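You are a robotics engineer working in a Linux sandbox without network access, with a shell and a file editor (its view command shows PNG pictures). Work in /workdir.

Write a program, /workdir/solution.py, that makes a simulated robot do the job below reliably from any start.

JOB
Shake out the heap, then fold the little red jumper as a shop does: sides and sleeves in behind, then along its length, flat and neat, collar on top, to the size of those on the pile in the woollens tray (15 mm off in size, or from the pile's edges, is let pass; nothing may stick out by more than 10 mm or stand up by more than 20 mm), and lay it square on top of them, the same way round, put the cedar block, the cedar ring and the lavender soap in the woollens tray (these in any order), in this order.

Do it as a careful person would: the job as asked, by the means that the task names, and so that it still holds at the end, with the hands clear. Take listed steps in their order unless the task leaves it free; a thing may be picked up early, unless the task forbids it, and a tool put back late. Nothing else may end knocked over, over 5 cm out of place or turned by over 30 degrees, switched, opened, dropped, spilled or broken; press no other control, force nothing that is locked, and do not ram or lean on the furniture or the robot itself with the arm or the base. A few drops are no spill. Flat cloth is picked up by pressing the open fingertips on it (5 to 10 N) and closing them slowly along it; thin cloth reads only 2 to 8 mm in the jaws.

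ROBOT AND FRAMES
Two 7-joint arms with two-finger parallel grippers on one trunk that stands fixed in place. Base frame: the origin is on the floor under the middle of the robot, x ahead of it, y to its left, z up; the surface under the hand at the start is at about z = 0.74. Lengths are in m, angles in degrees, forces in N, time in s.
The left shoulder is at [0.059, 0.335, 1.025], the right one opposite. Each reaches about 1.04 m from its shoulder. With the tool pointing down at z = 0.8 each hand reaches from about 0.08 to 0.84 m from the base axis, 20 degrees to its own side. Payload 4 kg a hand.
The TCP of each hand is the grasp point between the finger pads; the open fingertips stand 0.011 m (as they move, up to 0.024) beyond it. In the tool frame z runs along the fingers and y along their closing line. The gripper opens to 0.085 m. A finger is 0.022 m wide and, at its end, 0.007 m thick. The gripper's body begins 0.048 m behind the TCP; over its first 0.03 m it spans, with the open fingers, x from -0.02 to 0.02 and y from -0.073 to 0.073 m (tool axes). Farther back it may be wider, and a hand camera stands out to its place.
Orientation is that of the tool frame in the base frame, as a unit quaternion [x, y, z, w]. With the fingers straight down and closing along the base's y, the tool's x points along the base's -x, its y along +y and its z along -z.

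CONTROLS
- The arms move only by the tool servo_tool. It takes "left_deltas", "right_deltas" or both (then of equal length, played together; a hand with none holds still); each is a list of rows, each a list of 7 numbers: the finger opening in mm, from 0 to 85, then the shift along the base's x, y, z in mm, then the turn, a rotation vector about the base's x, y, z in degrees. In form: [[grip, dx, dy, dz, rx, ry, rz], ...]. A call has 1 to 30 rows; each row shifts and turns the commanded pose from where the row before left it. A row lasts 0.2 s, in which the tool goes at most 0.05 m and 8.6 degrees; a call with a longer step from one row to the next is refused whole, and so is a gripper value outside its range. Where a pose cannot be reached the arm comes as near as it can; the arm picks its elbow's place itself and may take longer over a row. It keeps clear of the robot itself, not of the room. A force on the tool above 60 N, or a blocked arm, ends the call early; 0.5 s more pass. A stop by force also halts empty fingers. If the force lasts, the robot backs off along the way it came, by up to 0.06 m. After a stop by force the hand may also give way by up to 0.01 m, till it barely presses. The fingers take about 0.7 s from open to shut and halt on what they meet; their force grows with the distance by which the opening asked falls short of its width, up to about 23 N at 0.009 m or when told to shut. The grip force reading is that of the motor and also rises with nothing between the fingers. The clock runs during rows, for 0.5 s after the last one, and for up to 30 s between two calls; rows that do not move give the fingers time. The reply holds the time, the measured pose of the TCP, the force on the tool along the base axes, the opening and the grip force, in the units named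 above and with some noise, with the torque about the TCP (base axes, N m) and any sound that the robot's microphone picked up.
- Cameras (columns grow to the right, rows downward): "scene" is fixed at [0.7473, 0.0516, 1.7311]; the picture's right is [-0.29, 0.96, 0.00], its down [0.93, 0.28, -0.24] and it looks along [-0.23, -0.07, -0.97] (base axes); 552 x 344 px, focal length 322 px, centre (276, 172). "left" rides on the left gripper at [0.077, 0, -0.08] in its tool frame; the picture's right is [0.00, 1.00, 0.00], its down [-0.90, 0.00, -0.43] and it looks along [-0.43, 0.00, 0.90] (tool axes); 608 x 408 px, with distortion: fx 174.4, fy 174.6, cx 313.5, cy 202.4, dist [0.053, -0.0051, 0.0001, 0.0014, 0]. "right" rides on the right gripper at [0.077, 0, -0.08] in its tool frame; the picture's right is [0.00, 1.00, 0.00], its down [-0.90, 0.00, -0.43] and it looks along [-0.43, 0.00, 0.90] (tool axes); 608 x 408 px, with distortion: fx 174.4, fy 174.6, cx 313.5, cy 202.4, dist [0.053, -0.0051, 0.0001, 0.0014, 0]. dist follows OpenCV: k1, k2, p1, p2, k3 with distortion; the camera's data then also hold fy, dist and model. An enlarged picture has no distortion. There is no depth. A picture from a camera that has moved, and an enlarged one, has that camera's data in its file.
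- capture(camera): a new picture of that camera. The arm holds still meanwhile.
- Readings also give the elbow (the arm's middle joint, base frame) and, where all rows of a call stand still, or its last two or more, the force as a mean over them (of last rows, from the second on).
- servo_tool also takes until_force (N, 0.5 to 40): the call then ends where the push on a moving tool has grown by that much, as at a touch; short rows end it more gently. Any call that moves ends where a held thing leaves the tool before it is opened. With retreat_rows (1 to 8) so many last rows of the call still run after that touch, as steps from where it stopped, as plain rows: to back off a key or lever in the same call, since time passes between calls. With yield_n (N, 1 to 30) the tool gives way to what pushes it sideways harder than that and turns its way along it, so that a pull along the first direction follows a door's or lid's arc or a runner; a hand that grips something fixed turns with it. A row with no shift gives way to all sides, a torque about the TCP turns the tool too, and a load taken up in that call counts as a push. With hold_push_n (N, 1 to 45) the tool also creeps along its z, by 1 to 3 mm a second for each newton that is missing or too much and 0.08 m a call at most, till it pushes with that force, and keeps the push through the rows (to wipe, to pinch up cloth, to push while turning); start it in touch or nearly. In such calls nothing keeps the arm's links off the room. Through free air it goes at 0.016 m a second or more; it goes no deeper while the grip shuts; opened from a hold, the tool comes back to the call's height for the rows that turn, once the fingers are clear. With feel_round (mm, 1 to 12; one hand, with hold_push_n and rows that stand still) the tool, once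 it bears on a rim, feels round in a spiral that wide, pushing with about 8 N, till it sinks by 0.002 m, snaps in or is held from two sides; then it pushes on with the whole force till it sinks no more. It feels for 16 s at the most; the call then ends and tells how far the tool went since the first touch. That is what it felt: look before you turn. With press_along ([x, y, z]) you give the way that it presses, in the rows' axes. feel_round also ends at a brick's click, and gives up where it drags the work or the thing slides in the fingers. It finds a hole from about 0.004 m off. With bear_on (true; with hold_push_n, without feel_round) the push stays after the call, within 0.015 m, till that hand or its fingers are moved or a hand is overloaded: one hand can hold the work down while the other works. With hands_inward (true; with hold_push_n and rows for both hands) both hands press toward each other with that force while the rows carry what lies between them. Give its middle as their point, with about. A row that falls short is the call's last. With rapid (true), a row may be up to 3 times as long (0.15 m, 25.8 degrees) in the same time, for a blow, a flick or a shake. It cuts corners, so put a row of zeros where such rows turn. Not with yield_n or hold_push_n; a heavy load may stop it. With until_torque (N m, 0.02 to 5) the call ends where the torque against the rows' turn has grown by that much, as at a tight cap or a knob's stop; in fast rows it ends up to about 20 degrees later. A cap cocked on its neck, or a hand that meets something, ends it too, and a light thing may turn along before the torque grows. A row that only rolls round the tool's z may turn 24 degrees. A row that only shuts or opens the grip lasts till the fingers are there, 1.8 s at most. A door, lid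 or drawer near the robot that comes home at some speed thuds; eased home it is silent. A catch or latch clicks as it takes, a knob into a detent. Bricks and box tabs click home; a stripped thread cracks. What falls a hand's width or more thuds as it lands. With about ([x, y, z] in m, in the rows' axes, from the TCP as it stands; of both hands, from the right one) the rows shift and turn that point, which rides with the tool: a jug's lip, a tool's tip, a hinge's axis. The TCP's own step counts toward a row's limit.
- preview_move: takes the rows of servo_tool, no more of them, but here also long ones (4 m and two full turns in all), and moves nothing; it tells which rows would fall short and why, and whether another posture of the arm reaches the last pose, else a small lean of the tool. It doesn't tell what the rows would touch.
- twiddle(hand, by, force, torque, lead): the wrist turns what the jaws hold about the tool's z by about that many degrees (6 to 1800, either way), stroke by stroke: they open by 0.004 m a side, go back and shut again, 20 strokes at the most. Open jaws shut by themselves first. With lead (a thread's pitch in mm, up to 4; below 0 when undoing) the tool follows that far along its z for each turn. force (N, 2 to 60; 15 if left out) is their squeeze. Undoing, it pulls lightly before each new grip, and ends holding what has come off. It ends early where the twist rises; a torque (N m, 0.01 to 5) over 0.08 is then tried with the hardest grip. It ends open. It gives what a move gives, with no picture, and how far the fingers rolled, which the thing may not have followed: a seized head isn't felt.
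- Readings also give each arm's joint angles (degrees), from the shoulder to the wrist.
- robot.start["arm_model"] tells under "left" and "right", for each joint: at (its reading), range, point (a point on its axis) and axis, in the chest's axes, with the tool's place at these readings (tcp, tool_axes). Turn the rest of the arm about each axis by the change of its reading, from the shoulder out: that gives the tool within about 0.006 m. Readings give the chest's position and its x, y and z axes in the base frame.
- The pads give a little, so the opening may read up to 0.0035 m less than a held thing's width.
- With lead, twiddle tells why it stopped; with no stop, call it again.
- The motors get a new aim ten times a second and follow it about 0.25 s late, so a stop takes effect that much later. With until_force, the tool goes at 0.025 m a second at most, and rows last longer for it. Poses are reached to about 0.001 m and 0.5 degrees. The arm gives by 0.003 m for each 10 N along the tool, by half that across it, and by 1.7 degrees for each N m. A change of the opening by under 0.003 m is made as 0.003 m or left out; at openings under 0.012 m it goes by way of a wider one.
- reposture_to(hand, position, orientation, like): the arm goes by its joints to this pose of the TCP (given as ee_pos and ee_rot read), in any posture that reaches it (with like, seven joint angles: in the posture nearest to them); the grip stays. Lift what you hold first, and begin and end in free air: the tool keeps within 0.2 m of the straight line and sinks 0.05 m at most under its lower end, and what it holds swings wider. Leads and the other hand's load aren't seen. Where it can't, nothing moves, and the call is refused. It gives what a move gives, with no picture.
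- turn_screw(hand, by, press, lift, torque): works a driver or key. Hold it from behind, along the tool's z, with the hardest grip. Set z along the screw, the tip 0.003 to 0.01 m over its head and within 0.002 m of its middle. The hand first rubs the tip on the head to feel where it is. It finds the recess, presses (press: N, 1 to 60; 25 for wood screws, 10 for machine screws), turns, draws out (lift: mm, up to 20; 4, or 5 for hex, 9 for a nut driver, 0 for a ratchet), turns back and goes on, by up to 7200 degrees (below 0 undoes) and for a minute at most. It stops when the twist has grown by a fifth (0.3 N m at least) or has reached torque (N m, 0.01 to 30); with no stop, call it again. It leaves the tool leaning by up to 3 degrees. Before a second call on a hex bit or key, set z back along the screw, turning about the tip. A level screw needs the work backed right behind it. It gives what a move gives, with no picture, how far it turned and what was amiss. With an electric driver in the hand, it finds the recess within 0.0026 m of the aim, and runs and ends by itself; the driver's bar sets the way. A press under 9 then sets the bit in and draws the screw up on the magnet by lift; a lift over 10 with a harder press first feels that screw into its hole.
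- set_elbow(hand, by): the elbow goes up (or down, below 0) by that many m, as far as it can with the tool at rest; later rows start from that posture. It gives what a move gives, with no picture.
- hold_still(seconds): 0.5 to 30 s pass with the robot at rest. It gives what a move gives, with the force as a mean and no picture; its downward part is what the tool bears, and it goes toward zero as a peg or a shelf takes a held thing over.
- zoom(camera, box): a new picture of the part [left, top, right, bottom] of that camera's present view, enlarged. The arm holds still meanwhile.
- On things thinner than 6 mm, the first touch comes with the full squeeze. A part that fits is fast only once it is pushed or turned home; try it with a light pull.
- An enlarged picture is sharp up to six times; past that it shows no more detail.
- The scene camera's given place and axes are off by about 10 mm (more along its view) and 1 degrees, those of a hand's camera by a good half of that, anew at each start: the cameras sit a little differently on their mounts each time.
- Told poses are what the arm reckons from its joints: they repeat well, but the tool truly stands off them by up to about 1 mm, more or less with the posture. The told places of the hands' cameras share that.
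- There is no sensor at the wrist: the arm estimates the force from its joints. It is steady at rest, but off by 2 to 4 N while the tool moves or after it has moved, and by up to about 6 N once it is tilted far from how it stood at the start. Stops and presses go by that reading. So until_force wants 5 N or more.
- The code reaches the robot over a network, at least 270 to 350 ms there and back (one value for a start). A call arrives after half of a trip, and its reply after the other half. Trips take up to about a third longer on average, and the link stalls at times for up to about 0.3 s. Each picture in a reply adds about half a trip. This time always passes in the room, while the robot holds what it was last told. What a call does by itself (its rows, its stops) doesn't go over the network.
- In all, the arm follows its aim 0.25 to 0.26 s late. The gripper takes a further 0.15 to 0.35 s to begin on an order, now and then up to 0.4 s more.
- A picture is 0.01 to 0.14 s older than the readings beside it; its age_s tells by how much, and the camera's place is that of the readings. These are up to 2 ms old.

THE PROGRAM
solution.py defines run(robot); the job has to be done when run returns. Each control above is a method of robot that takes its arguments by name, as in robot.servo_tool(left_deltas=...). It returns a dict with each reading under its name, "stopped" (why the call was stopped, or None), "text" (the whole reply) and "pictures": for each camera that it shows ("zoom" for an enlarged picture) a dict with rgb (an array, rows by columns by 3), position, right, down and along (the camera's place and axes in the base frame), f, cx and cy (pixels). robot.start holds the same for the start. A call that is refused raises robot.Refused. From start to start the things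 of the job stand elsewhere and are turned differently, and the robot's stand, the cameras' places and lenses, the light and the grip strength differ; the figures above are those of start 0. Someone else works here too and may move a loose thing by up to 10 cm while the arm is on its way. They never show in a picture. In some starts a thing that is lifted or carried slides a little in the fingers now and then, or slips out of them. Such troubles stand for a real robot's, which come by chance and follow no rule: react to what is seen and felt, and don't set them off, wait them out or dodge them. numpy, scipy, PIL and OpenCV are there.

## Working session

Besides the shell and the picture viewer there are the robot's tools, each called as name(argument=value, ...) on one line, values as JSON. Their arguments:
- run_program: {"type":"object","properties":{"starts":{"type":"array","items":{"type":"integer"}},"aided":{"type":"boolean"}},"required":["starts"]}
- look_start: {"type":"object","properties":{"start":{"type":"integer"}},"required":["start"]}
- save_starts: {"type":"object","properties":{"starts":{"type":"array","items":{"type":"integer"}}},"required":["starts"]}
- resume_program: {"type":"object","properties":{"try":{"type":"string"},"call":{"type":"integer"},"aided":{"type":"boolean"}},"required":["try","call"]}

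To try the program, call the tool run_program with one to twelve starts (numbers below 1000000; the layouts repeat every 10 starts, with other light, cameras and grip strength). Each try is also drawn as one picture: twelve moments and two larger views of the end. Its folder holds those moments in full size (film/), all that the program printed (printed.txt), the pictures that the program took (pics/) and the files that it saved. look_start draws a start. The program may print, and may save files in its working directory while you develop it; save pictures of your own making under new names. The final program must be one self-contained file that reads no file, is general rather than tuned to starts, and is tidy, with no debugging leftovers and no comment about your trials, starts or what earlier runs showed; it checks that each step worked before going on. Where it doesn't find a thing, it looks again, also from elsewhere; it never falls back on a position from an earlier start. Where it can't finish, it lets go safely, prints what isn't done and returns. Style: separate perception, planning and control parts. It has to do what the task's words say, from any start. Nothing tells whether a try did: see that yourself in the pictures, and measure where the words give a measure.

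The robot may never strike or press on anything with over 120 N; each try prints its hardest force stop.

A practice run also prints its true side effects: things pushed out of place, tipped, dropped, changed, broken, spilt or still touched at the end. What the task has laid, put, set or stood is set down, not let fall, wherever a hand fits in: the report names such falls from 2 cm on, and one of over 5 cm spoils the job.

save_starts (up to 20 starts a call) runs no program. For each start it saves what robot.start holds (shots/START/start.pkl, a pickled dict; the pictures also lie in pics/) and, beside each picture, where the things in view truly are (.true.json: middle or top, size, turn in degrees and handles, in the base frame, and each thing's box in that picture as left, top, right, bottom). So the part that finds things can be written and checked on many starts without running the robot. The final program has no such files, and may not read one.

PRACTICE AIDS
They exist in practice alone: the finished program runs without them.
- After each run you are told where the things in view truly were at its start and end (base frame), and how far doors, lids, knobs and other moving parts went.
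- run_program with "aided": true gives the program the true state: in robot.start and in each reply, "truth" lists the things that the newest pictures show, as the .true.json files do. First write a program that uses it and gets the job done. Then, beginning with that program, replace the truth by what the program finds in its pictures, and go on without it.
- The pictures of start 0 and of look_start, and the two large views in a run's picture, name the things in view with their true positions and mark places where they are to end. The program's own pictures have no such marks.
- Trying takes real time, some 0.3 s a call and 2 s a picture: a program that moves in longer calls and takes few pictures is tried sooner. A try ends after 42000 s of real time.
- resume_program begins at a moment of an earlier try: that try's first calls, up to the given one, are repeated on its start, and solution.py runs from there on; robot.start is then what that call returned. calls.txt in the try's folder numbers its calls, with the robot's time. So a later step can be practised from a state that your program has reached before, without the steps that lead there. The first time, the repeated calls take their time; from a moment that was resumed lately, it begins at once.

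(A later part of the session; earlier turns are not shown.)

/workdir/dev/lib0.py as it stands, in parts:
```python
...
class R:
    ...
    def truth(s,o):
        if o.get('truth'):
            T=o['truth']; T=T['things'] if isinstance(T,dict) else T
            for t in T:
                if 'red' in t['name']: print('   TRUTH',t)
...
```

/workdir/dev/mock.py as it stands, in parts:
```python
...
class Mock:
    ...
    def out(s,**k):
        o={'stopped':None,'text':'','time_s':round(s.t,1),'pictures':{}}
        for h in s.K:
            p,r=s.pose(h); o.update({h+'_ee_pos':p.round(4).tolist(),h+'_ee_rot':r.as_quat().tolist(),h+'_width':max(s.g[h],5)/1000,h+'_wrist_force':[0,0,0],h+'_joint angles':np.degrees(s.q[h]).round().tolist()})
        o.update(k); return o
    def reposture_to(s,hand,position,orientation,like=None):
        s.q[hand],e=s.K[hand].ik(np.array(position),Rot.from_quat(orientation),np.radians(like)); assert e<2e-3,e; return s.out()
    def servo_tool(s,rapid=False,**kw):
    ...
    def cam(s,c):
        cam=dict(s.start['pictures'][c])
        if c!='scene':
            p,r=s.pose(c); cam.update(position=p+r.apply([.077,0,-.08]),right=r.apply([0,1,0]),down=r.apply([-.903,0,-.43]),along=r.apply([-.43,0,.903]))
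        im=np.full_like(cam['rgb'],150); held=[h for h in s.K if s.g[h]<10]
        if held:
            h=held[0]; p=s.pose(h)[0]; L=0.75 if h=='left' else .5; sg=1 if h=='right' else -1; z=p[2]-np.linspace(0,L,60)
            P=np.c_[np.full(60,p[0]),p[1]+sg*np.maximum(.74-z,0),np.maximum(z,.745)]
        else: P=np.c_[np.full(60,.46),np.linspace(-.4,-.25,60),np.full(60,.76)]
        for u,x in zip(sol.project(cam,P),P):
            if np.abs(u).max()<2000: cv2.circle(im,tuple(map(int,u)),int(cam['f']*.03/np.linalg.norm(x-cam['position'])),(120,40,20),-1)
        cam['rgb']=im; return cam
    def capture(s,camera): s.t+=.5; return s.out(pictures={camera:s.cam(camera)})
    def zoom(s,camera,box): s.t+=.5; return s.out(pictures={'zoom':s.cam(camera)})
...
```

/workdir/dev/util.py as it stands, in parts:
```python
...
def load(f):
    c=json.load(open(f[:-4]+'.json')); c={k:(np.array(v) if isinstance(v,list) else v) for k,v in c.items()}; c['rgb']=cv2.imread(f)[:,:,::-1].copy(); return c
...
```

View /workdir/dev/m2.png

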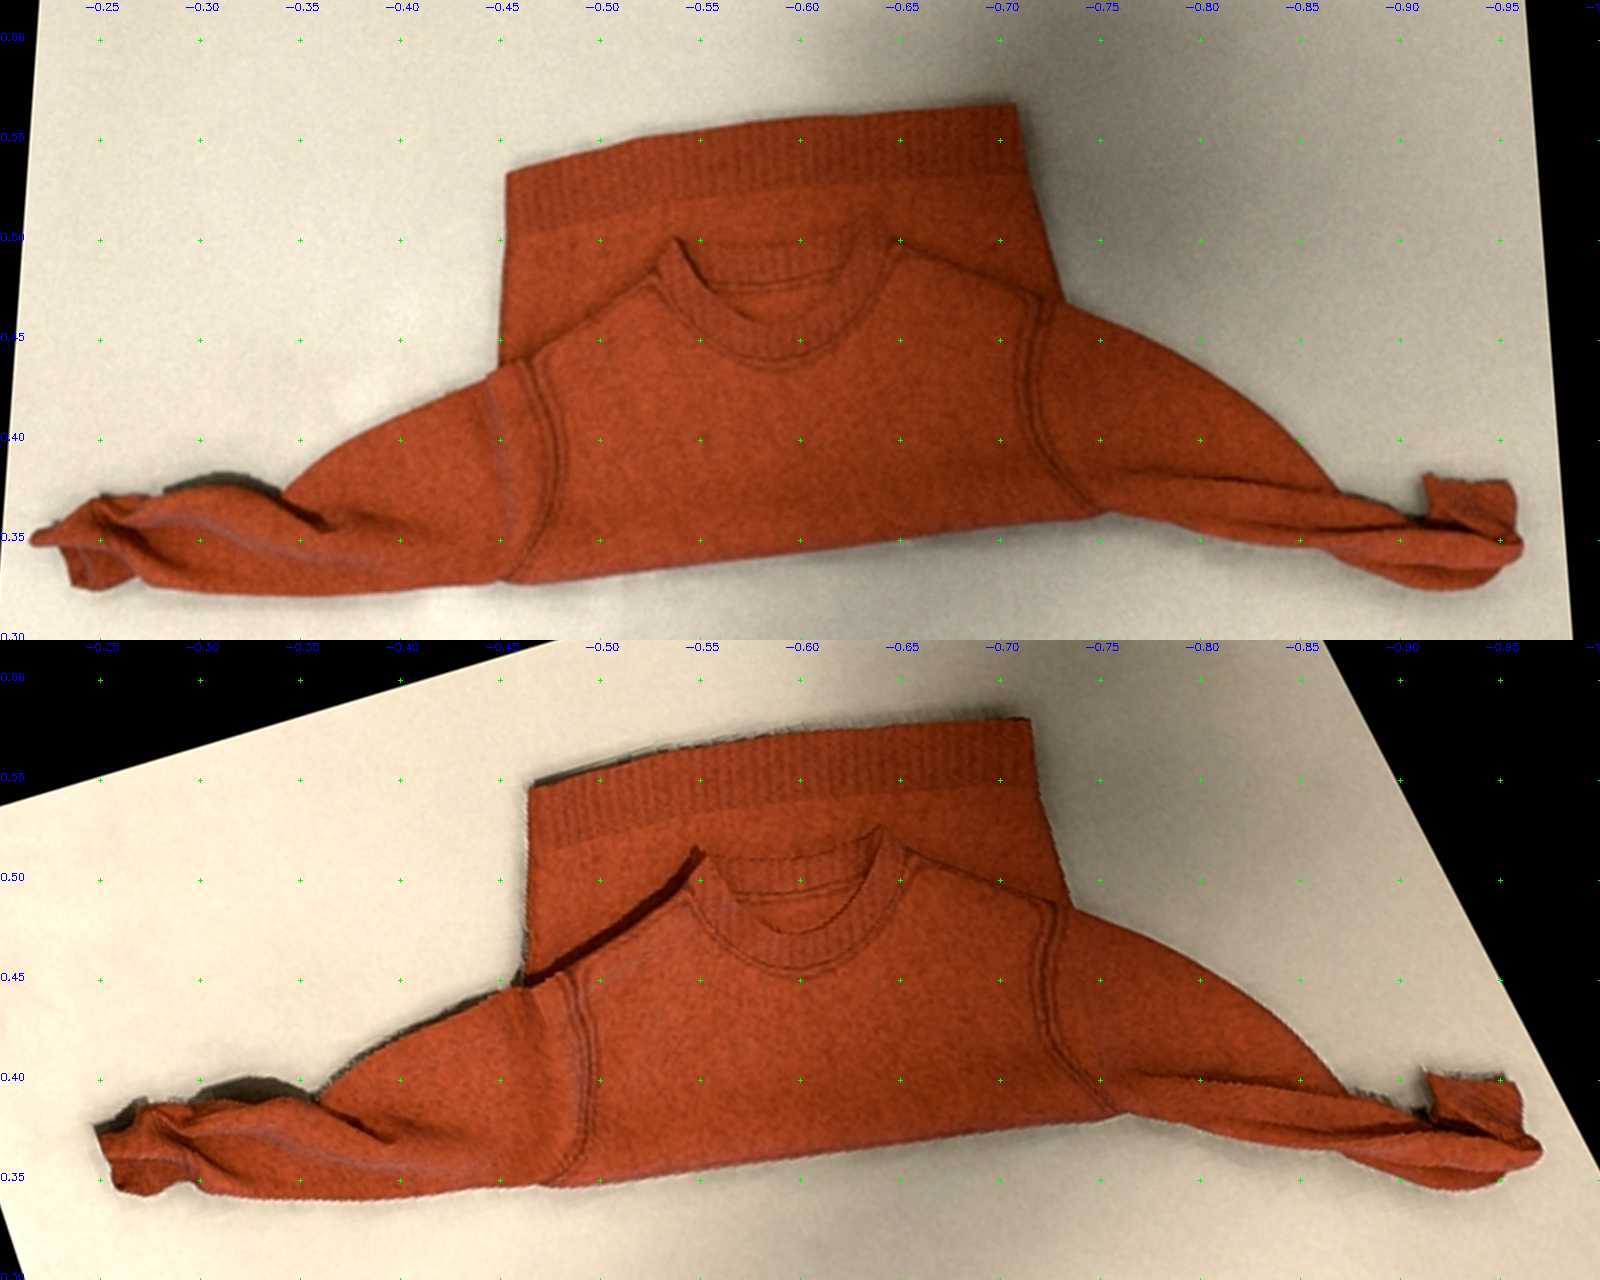

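View /workdir/dev/m.png

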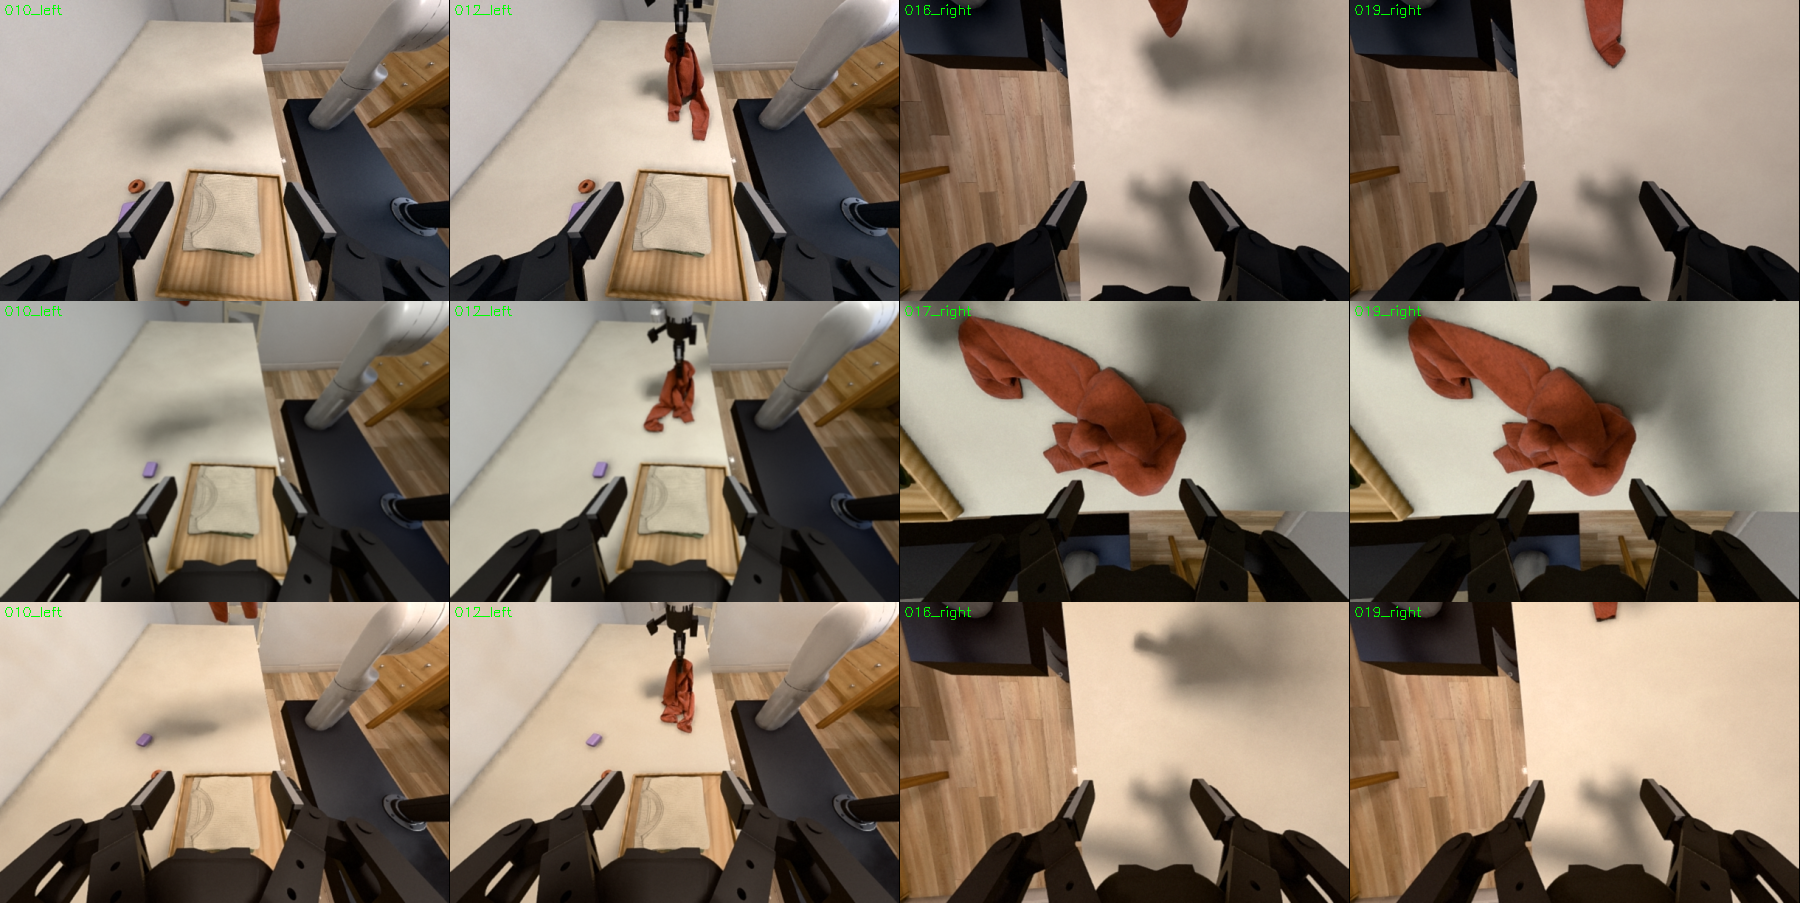

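```bash
mkdir -p /workdir/dev/src; cd /workdir/dev; cat > src/00_head.py <<'EOF'
"""Shake out a jumper, fold it, lay it on the pile and put the small things in the tray.

Parts: geometry, perception (pictures in, measures out), planning (measures in,
hand paths out), control (hand paths to the robot) and the job that ties them up.
Lengths are in metres, angles in degrees and finger openings in millimetres.
"""
from dataclasses import dataclass, replace

import cv2
import numpy as np
from scipy import ndimage
from scipy.optimize import least_squares
from scipy.spatial.transform import Rotation

HANDS = ("left", "right")
OTHER = {"left": "right", "right": "left"}
SIDE = {"left": 1, "right": -1}
SHOULDER = {"left": np.array([0.059, 0.335, 1.025]), "right": np.array([0.059, -0.335, 1.025])}
TABLE = 0.74
UP = np.array([0.0, 0.0, 1.0])


class Setback(Exception):
    """A step did not come out as it should."""


# ---------------------------------------------------------------- geometry

def norm(v):
    return float(np.linalg.norm(v))


def unit(v):
    return np.asarray(v, float) / (norm(v) + 1e-12)


def azimuth(v):
    return float(np.degrees(np.arctan2(v[1], v[0])))


def heading(angle):
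    return np.array([np.cos(np.radians(angle)), np.sin(np.radians(angle))])


def wrap(angle, period=360):
    return (angle + period / 2) % period - period / 2


def above(xy, height):
    return np.array([xy[0], xy[1], TABLE + height])


@dataclass
class Frame:
    """A frame on the table: v runs along the azimuth `angle`, u to the left of that."""
    origin: np.ndarray
    angle: float

    @property
    def axes(self):
        return np.array([heading(self.angle + 90), heading(self.angle)])

    def world(self, uv):
        return self.origin + np.asarray(uv, float) @ self.axes

    def local(self, xy):
        return (np.asarray(xy, float)[..., :2] - self.origin) @ self.axes.T

EOF
cat > src/10_camera.py <<'EOF'

# -------------------------------------------------------------- perception

class View:
    """A picture with its camera; `mount` (turn, shift) corrects the camera's told place."""

    def __init__(self, picture, mount=np.zeros(6)):
        self.picture = picture
        self.rgb = picture["rgb"]
        told = np.array([picture["right"], picture["down"], picture["along"]]).T
        self.axes = told @ Rotation.from_rotvec(mount[:3]).as_matrix()
        self.position = picture["position"] + told @ mount[3:]
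        self.focal = np.array([picture["f"], picture.get("fy", picture["f"])])
        self.centre = np.array([picture["cx"], picture["cy"]]) - 0.5
        self.dist = np.array(picture.get("dist", np.zeros(5)), float)

    def project(self, points):
        p = (np.atleast_2d(points) - self.position) @ self.axes
        x, y = (p[:, :2] / np.maximum(p[:, 2:], 1e-3)).T
        k1, k2, p1, p2, k3 = self.dist
        r2 = np.minimum(x * x + y * y, 6.0)
        gain = 1 + r2 * (k1 + r2 * (k2 + r2 * k3))
        bent = np.c_[x * gain + 2 * p1 * x * y + p2 * (r2 + 2 * x * x),
                     y * gain + 2 * p2 * x * y + p1 * (r2 + 2 * y * y)]
        return bent * self.focal + self.centre

    def rays(self, pixels):
        flat = ((np.asarray(pixels, float) - self.centre) / self.focal).reshape(-1, 1, 2)
        xy = cv2.undistortPoints(flat, np.eye(3), self.dist).reshape(-1, 2)
        return np.c_[xy, np.ones(len(xy))] @ self.axes.T

    def on_plane(self, pixels, height):
        rays = self.rays(pixels)
        along = (TABLE + height - self.position[2]) / np.minimum(rays[:, 2:], -1e-3)
        return (self.position + rays * along)[:, :2]

    def box(self, points):
        """The part of the picture that holds these points."""
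        pixels = self.project(points)
        size = np.array(self.rgb.shape[1::-1])
        low = np.clip(pixels.min(0), 0, size - 20)
        high = np.clip(pixels.max(0), low + 20, size)
        return [int(v) for v in (*low, *high)]


class Plan:
    """A view redrawn as seen from straight above: rows run along v, columns along u."""

    def __init__(self, view, frame, u_range, v_range, height, step=0.001):
        self.view, self.frame, self.step, self.height = view, frame, step, height
        self.corner = np.array([u_range[0], v_range[0]])
        grid = np.stack(np.meshgrid(np.arange(*u_range, step), np.arange(*v_range, step)), -1)
        xy = frame.world(grid.reshape(-1, 2))
        pixels = view.project(np.c_[xy, np.full(len(xy), TABLE + height)])
        pixels = pixels.reshape(grid.shape).astype(np.float32)
        self.uv = grid
        self.rgb = cv2.remap(view.rgb.astype(np.float32), pixels, None, cv2.INTER_LINEAR)
        self.seen = np.all((pixels >= 0) & (pixels <= np.array(view.rgb.shape[1::-1]) - 1), axis=-1)

    def world(self, cells):
        """Table points of cells given as (column, row)."""
        return self.frame.world(self.corner + np.asarray(cells, float) * self.step)

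    def points(self, mask):
        return self.frame.world(self.uv[mask])

    def sample(self, layer, xy):
        cells = (self.frame.local(xy) - self.corner) / self.step
        return ndimage.map_coordinates(layer.astype(np.float32), [cells[..., 1], cells[..., 0]], order=1)


BASE = Frame(np.zeros(2), 0.0)


def disc(radius):
    return cv2.getStructuringElement(cv2.MORPH_ELLIPSE, (2 * int(radius) + 1,) * 2)


def opened(mask, radius):
    return cv2.morphologyEx(mask.astype(np.uint8), cv2.MORPH_OPEN, disc(radius)) > 0


def closed(mask, radius):
    return cv2.morphologyEx(mask.astype(np.uint8), cv2.MORPH_CLOSE, disc(radius)) > 0


def grown(mask, radius):
    return cv2.dilate(mask.astype(np.uint8), disc(radius)) > 0


def largest(mask):
    count, labels, stats, _ = cv2.connectedComponentsWithStats(mask.astype(np.uint8))
    return labels == 1 + np.argmax(stats[1:, cv2.CC_STAT_AREA]) if count > 1 else mask


def red_mask(rgb):
    """The red jumper: a strictly red core, with the blurred rim that lies round it."""
    r, g, b = cv2.split(cv2.GaussianBlur(rgb.astype(np.float32), (0, 0), 0.8))
    core = largest(opened(closed((g < 0.56 * r) & (b < 0.5 * r) & (r > 22), 2), 1))
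    return core | (grown(core, 2) & (g < 0.66 * r) & (r > 22))

EOF
cat > src/30_tool.py <<'EOF'

# ---------------------------------------------------------------- planning

WRIST = 0.3095       # from the wrist's centre to the TCP
ARM_SPAN = 0.705     # the wrist stays this near its shoulder
FAST, BRISK, EASY, SLOW = 0.12, 0.075, 0.045, 0.02   # metres a row


@dataclass
class Aim:
    """Where a hand is to be; what is None stays as it is."""
    pos: np.ndarray = None
    rot: Rotation = None
    grip: float = None


@dataclass
class Step:
    """A straight stretch of the path of one hand or both."""
    aims: dict
    speed: float = EASY
    rows: int = 1


def tool(camera, lean=0.0, toward=None):
    """Fingers down with the camera on the side of an azimuth, then leant toward an azimuth."""
    x, y = heading(camera if toward is None else toward)
    upright = Rotation.from_euler("z", camera, degrees=True) * Rotation.from_euler("x", 180, degrees=True)
    return Rotation.from_rotvec(np.radians(lean) * np.array([y, -x, 0])) * upright


def wrist_span(hand, pos, rot):
    return norm(pos - WRIST * rot.apply(UP) - SHOULDER[hand])


def within_reach(hand, pos, rot):
    """The orientation, leant away from the shoulder just as far as the arm needs."""
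    out = pos - SHOULDER[hand]
    fingers = rot.apply(UP)
    allowed = np.arccos(np.clip((out @ out + WRIST ** 2 - ARM_SPAN ** 2) / (2 * WRIST * norm(out)), -1, 1))
    excess = np.arccos(np.clip(fingers @ unit(out), -1, 1)) - allowed
    return Rotation.from_rotvec(unit(np.cross(fingers, out)) * excess) * rot if excess > 0 else rot


def tip_reach(opening):
    """How far the fingertips stand beyond the TCP."""
    return float(np.interp(opening, [0, 20, 40, 60, 85], [0.0237, 0.0237, 0.0221, 0.0186, 0.0105]))


def tips_at(xy, height, rot, opening=0):
    """The TCP's place that brings the fingertips over xy with their lowest corner at that height."""
    corner = 0.011 * abs(rot.apply([1, 0, 0])[2])
    return above(xy, height + corner) - tip_reach(opening) * rot.apply(UP)

EOF
cat > src/50_control.py <<'EOF'

# ----------------------------------------------------------------- control

class Arms:
    """Plays steps as servo rows, keeps the commanded poses and takes pictures."""

    POSTURE = {"left": [-30, 22, -58, 88, 20, 82, -20], "right": [-46, 27, -69, 89, 25, 81, -25]}

    def __init__(self, robot):
        self.robot = robot
        self.reply = robot.start
        self.mount = {camera: np.zeros(6) for camera in (*HANDS, "scene")}
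        self.aim = {hand: Aim(*self.measured(hand), min(85.0, round(self.width(hand)))) for hand in HANDS}

    def measured(self, hand):
        return np.array(self.reply[hand + "_ee_pos"]), Rotation.from_quat(self.reply[hand + "_ee_rot"])

    def width(self, hand):
        return 1000 * self.reply[hand + "_width"]

    def force(self, hand):
        return np.array(self.reply[hand + "_wrist_force"])

    def pos(self, hand):
        return self.aim[hand].pos.copy()

    def look(self, camera):
        return View(self.robot.capture(camera=camera)["pictures"][camera], self.mount[camera])

    def look_closer(self, camera, view, points):
        """An enlarged picture of the points; `view` is that camera's present view."""
        reply = self.robot.zoom(camera=camera, box=view.box(points))
        return View(reply["pictures"]["zoom"], self.mount[camera])

    def reposture(self, hand, pos, rot):
        self.reply = self.robot.reposture_to(hand=hand, position=[float(v) for v in pos],
                                             orientation=rot.as_quat().tolist(), like=self.POSTURE[hand])
        self.aim[hand] = Aim(*self.measured(hand), self.aim[hand].grip)

    def move(self, *steps, touching=False, **options):
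        """Plays the steps. Returns None if all went through, else why they ended."""
        hands = [hand for hand in HANDS if any(hand in step.aims for step in steps)]
        track = [{hand: self.aim[hand] for hand in hands}]
        for step in steps:
            track += self._divide(track[-1], step)
        for first in range(0, len(track) - 1, 30):
            ended = self._play(track[first + 1:first + 31], touching or first + 31 < len(track), options)
            if ended:
                return ended
        return None

    @staticmethod
    def _stride(a, b):
        return b.pos - a.pos, (b.rot * a.rot.inv()).as_rotvec(degrees=True)

    def _divide(self, start, step):
        """The poses of a step, row by row."""
        turn_limit = 8.4 if step.speed <= EASY else 22.0
        count = step.rows
        while True:
            poses = [{} for _ in range(count)]
            worst = 0.0
            for hand, first in start.items():
                given = {k: v for k, v in vars(step.aims.get(hand, Aim())).items() if v is not None}
                goal = replace(first, **given)
                goal.rot = within_reach(hand, goal.pos, goal.rot)
                shift, turn = self._stride(first, goal)
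                last = first
                for row, pose in enumerate(poses, 1):
                    part = row / count
                    pos = first.pos + part * shift
                    rot = within_reach(hand, pos, Rotation.from_rotvec(part * turn, degrees=True) * first.rot)
                    pose[hand] = Aim(pos, rot, first.grip + part * (goal.grip - first.grip))
                    moved, turned = self._stride(last, pose[hand])
                    worst = max(worst, norm(moved) / step.speed, norm(turned) / turn_limit)
                    last = pose[hand]
            if worst <= 1 or count >= 120:
                return poses
            count = min(120, max(count + 1, int(np.ceil(count * worst))))

    def _play(self, poses, touching, options):
        rows = {}
        for hand in poses[0]:
            aims = [self.aim[hand]] + [pose[hand] for pose in poses]
            strides = [self._stride(a, b) for a, b in zip(aims, aims[1:])]
            rows[hand + "_deltas"] = [[float(np.clip(aim.grip, 0, 85)), *(1000 * shift).tolist(), *turn.tolist()]
                                      for aim, (shift, turn) in zip(aims[1:], strides)]
            if any(norm(shift) > 0.0499 or norm(turn) > 8.55 for shift, turn in strides):
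                options = dict(options, rapid=True)
        self.reply = self.robot.servo_tool(**rows, **options)
        ended = self.reply["stopped"]
        for hand, aim in poses[-1].items():
            pos, rot = self.measured(hand)
            miss, twist = map(norm, self._stride(aim, Aim(pos, rot)))
            if miss > 0.014 or twist > 5:
                ended = ended or "fell short"
            if ended:
                self.aim[hand] = Aim(pos, rot, aim.grip)
            else:
                self.aim[hand] = aim if touching or miss < 0.0025 else replace(aim, pos=pos)
        return ended

EOF
cat > devwrap.py <<'EOF'

# ---- development wrapper
import time as _time, builtins as _b, traceback as _tb
_LOG=open('log.txt','w')
np.set_printoptions(precision=3, suppress=True, linewidth=200)
def print(*a,**k): _b.print(*a,file=_LOG,flush=True)
class _Proxy:
    def __init__(s,r): s._r=r; s.start=r.start; s.Refused=r.Refused; s.n=0; s.truth={}; s._t(r.start); s.t0=_time.time()
    def _t(s,o):
        T=o.get('truth')
        if T:
            for t in (T['things'] if isinstance(T,dict) else T):
                if t['name'] not in s.truth or 'folded' not in t['name'] or t['centre'][2]>0.77: s.truth[t['name']]=t
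    def __getattr__(s,name):
        def f(**kw):
            t=_time.time(); o=getattr(s._r,name)(**kw); s.n+=1; s._t(o)
            if name in('capture','zoom'):
                j=s.truth.get('little red jumper') if o.get('truth') else None
                print(f"[{s.n}] {name} {kw['camera']}", *( ['T',j['own_corners'],j['neck'],j['lies_open'],j['top_z']] if j else []))
            elif name=='preview_move': print(f"[{s.n}] preview",o['text'])
            else:
                n=len(kw.get('left_deltas') or kw.get('right_deltas') or [])
                hs=[h for h in HANDS if h+'_deltas' in kw or kw.get('hand')==h] or HANDS
                print(f"[{s.n}] {name[:5]} n{n}{'r' if kw.get('rapid') else ''} {_time.time()-t:.0f}s t={o['time_s']}",*[f"{h[0].upper()}{np.round(o[h+'_ee_pos'],3).tolist()} w{1000*o[h+'_width']:.1f} F{o[h+'_wrist_force']} q{np.round(o[h+'_joint angles']).astype(int).tolist()}".replace(', ',',') for h in hs])
                extra=[l for l in o['text'].split('\n') if l and not l.startswith(('time_s','left_','right_','chest','right joints allow','left joints allow','truth'))]
                if extra: print('     text:',' | '.join(extra)[:300])
            return o
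        return f
_run=run
_play0=Arms._play
def _play1(s,poses,touching,options):
    e=_play0(s,poses,touching,options)
    if e=='fell short': print('     SHORT',{h:(a.pos,round(norm(s._stride(a,Aim(*s.measured(h)))[1]),1)) for h,a in poses[-1].items()})
    return e
Arms._play=_play1
def run(robot):
    p=_Proxy(robot)
    try: _run(p)
    except Exception: print(_tb.format_exc()); _b.print('EXC',_tb.format_exc().strip().split('\n')[-1])
    print('real',round(_time.time()-p.t0))
EOF
cat > e4.py <<'EOF'
def run(robot):
    a=Arms(robot)
    a.reposture('right',[0.44,-0.33,1.08],tool(0)); a.reposture('left',[0.44,0.33,1.08],tool(0))
    for h in HANDS:
        s=SIDE[h]; o=OTHER[h]
        a.move(Step({o:Aim(np.array([0.38,-s*0.42,1.1]),tool(0))},FAST))
        for p,r in (([0.58,0.08*s,1.12],tool(0,10)),([0.62,0.05*s,0.93],tool(0,15)),([0.62,0.16*s,1.0],tool(-90*s,15)),([0.60,0.0,0.98],tool(90*s,15,0)),([0.64,0.10*s,0.98],tool(140*s,10,0))):
            a.move(Step({h:Aim(np.array(p),r)},BRISK)); a.look(h)
        a.move(Step({h:Aim(np.array([0.36,0.04,1.12]),tool(0))},BRISK)); v=a.look(h)
        a.look_closer(h,v,[above([0.25,-0.15],0),above([0.6,0.25],0),above([0.25,0.25],0),above([0.6,-0.15],0)])
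    a.move(Step({'left':Aim(np.array([0.38,0.1,1.1]),tool(0)),'right':Aim(np.array([0.42,-0.45,1.1]),tool(0))},FAST))
    k=int(robot.start['pictures']['scene']['f']*10)%4
    z=0.87
    def pair(c,line,half,leans,cams):
        c=np.array(c); out={}
        for h,l,cm in zip(HANDS,leans,cams):
            s=SIDE[h]; out[h]=Aim(np.r_[c+s*half*heading(line),z],tool(line+s*cm,l,line+90+s*90))
        return out
    print('variant',k)
    if k==0:
        for half in (0.1,0.08,0.06,0.045,0.03):
            print('outer cams, lean 20',half,a.move(Step(pair([0.42,-0.3],90,half,(20,20),(0,0)) | {'right':Aim(np.r_[0.42,-0.3-half,z],tool(-90,20,90))})))
        a.look('scene')
    elif k==1:
        for half in (0.12,0.1,0.08,0.07,0.06,0.045):
            print('inner cams, lean 30',half,a.move(Step({'left':Aim(np.r_[0.42,-0.3+half,z],tool(-90,30)),'right':Aim(np.r_[0.42,-0.3-half,z],tool(90,30))})))
        a.look('scene')
    elif k==2:
        for line in (90,60,30,0,-15,-30,-45):
            d=heading(line)*0.09; c=np.array([0.43,-0.22])
            print('line',line,a.move(Step({'left':Aim(np.r_[c+d,z],tool(line,10,-60)),'right':Aim(np.r_[c-d,z],tool(line-180 if line>0 else line-180,10,60))})))
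        a.look('scene')
    else:
        for line in (90,120,135,150,165,180):
            d=heading(line)*0.09; c=np.array([0.43,-0.22])
            print('line',line,a.move(Step({'left':Aim(np.r_[c+d,z],tool(line,10,-60)),'right':Aim(np.r_[c-d,z],tool(line-180,10,90))})))
        a.look('scene')
EOF
cat > build.sh <<'EOF'
#!/bin/bash
# usage: build.sh [experiment.py]   (with the development wrapper);  build.sh final
cd /workdir/dev
if [ "$1" = final ]; then cat src/*.py > ../solution.py; else cat src/*.py $1 devwrap.py > ../solution.py; fi
EOF
chmod +x build.sh; ./build.sh e4.py
python3 - <<'EOF'
import re
s=open('/workdir/dev/mock.py').read()
s=s.replace("sol.project(cam,P)","sol.View(cam).project(P)")
open('/workdir/dev/mock.py','w').write(s)
import pickle
print([(i,int(pickle.load(open(f'/workdir/shots/{i}/start.pkl','rb'))['pictures']['scene']['f']*10)%4) for i in range(20)])
EOF
for i in 0 1 2 3; do python3 mock.py $i | grep -v '^\[' | cut -c1-200; done
```

```text
[(0, 0), (1, 3), (2, 0), (3, 1), (4, 1), (5, 1), (6, 0), (7, 1), (8, 0), (9, 0), (10, 0), (11, 2), (12, 1), (13, 3), (14, 2), (15, 0), (16, 2), (17, 0), (18, 2), (19, 2)]
variant 0
outer cams, lean 20 0.1 None
outer cams, lean 20 0.08 None
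outer cams, lean 20 0.06 None
outer cams, lean 20 0.045 None
outer cams, lean 20 0.03 None
real 0

unreach left [ 0.343 -0.197  0.87 ] 0.02 [  98.   77.  101.   83.  -85.   95. -175.]
unreach left [ 0.341 -0.208  0.87 ] 0.049 [  98.   79.  103.   80.  -88.   97. -175.]
unreach left [ 0.34 -0.22  0.87] 0.099 [  97.   78.  102.   78.  -88.   97. -175.]
variant 3
line 90 None
line 120 None
line 135 None
line 150 None
line 165 None
     SHORT {'left': (array([ 0.34, -0.22,  0.87]), 23.0), 'right': (array([ 0.52, -0.22,  0.87]), 0.1)}
line 180 fell short
real 0

variant 0
outer cams, lean 20 0.1 None
outer cams, lean 20 0.08 None
outer cams, lean 20 0.06 None
outer cams, lean 20 0.045 None
outer cams, lean 20 0.03 None
real 0

variant 1
inner cams, lean 30 0.12 None
inner cams, lean 30 0.1 None
inner cams, lean 30 0.08 None
inner cams, lean 30 0.07 None
inner cams, lean 30 0.06 None
inner cams, lean 30 0.045 None
real 0
```

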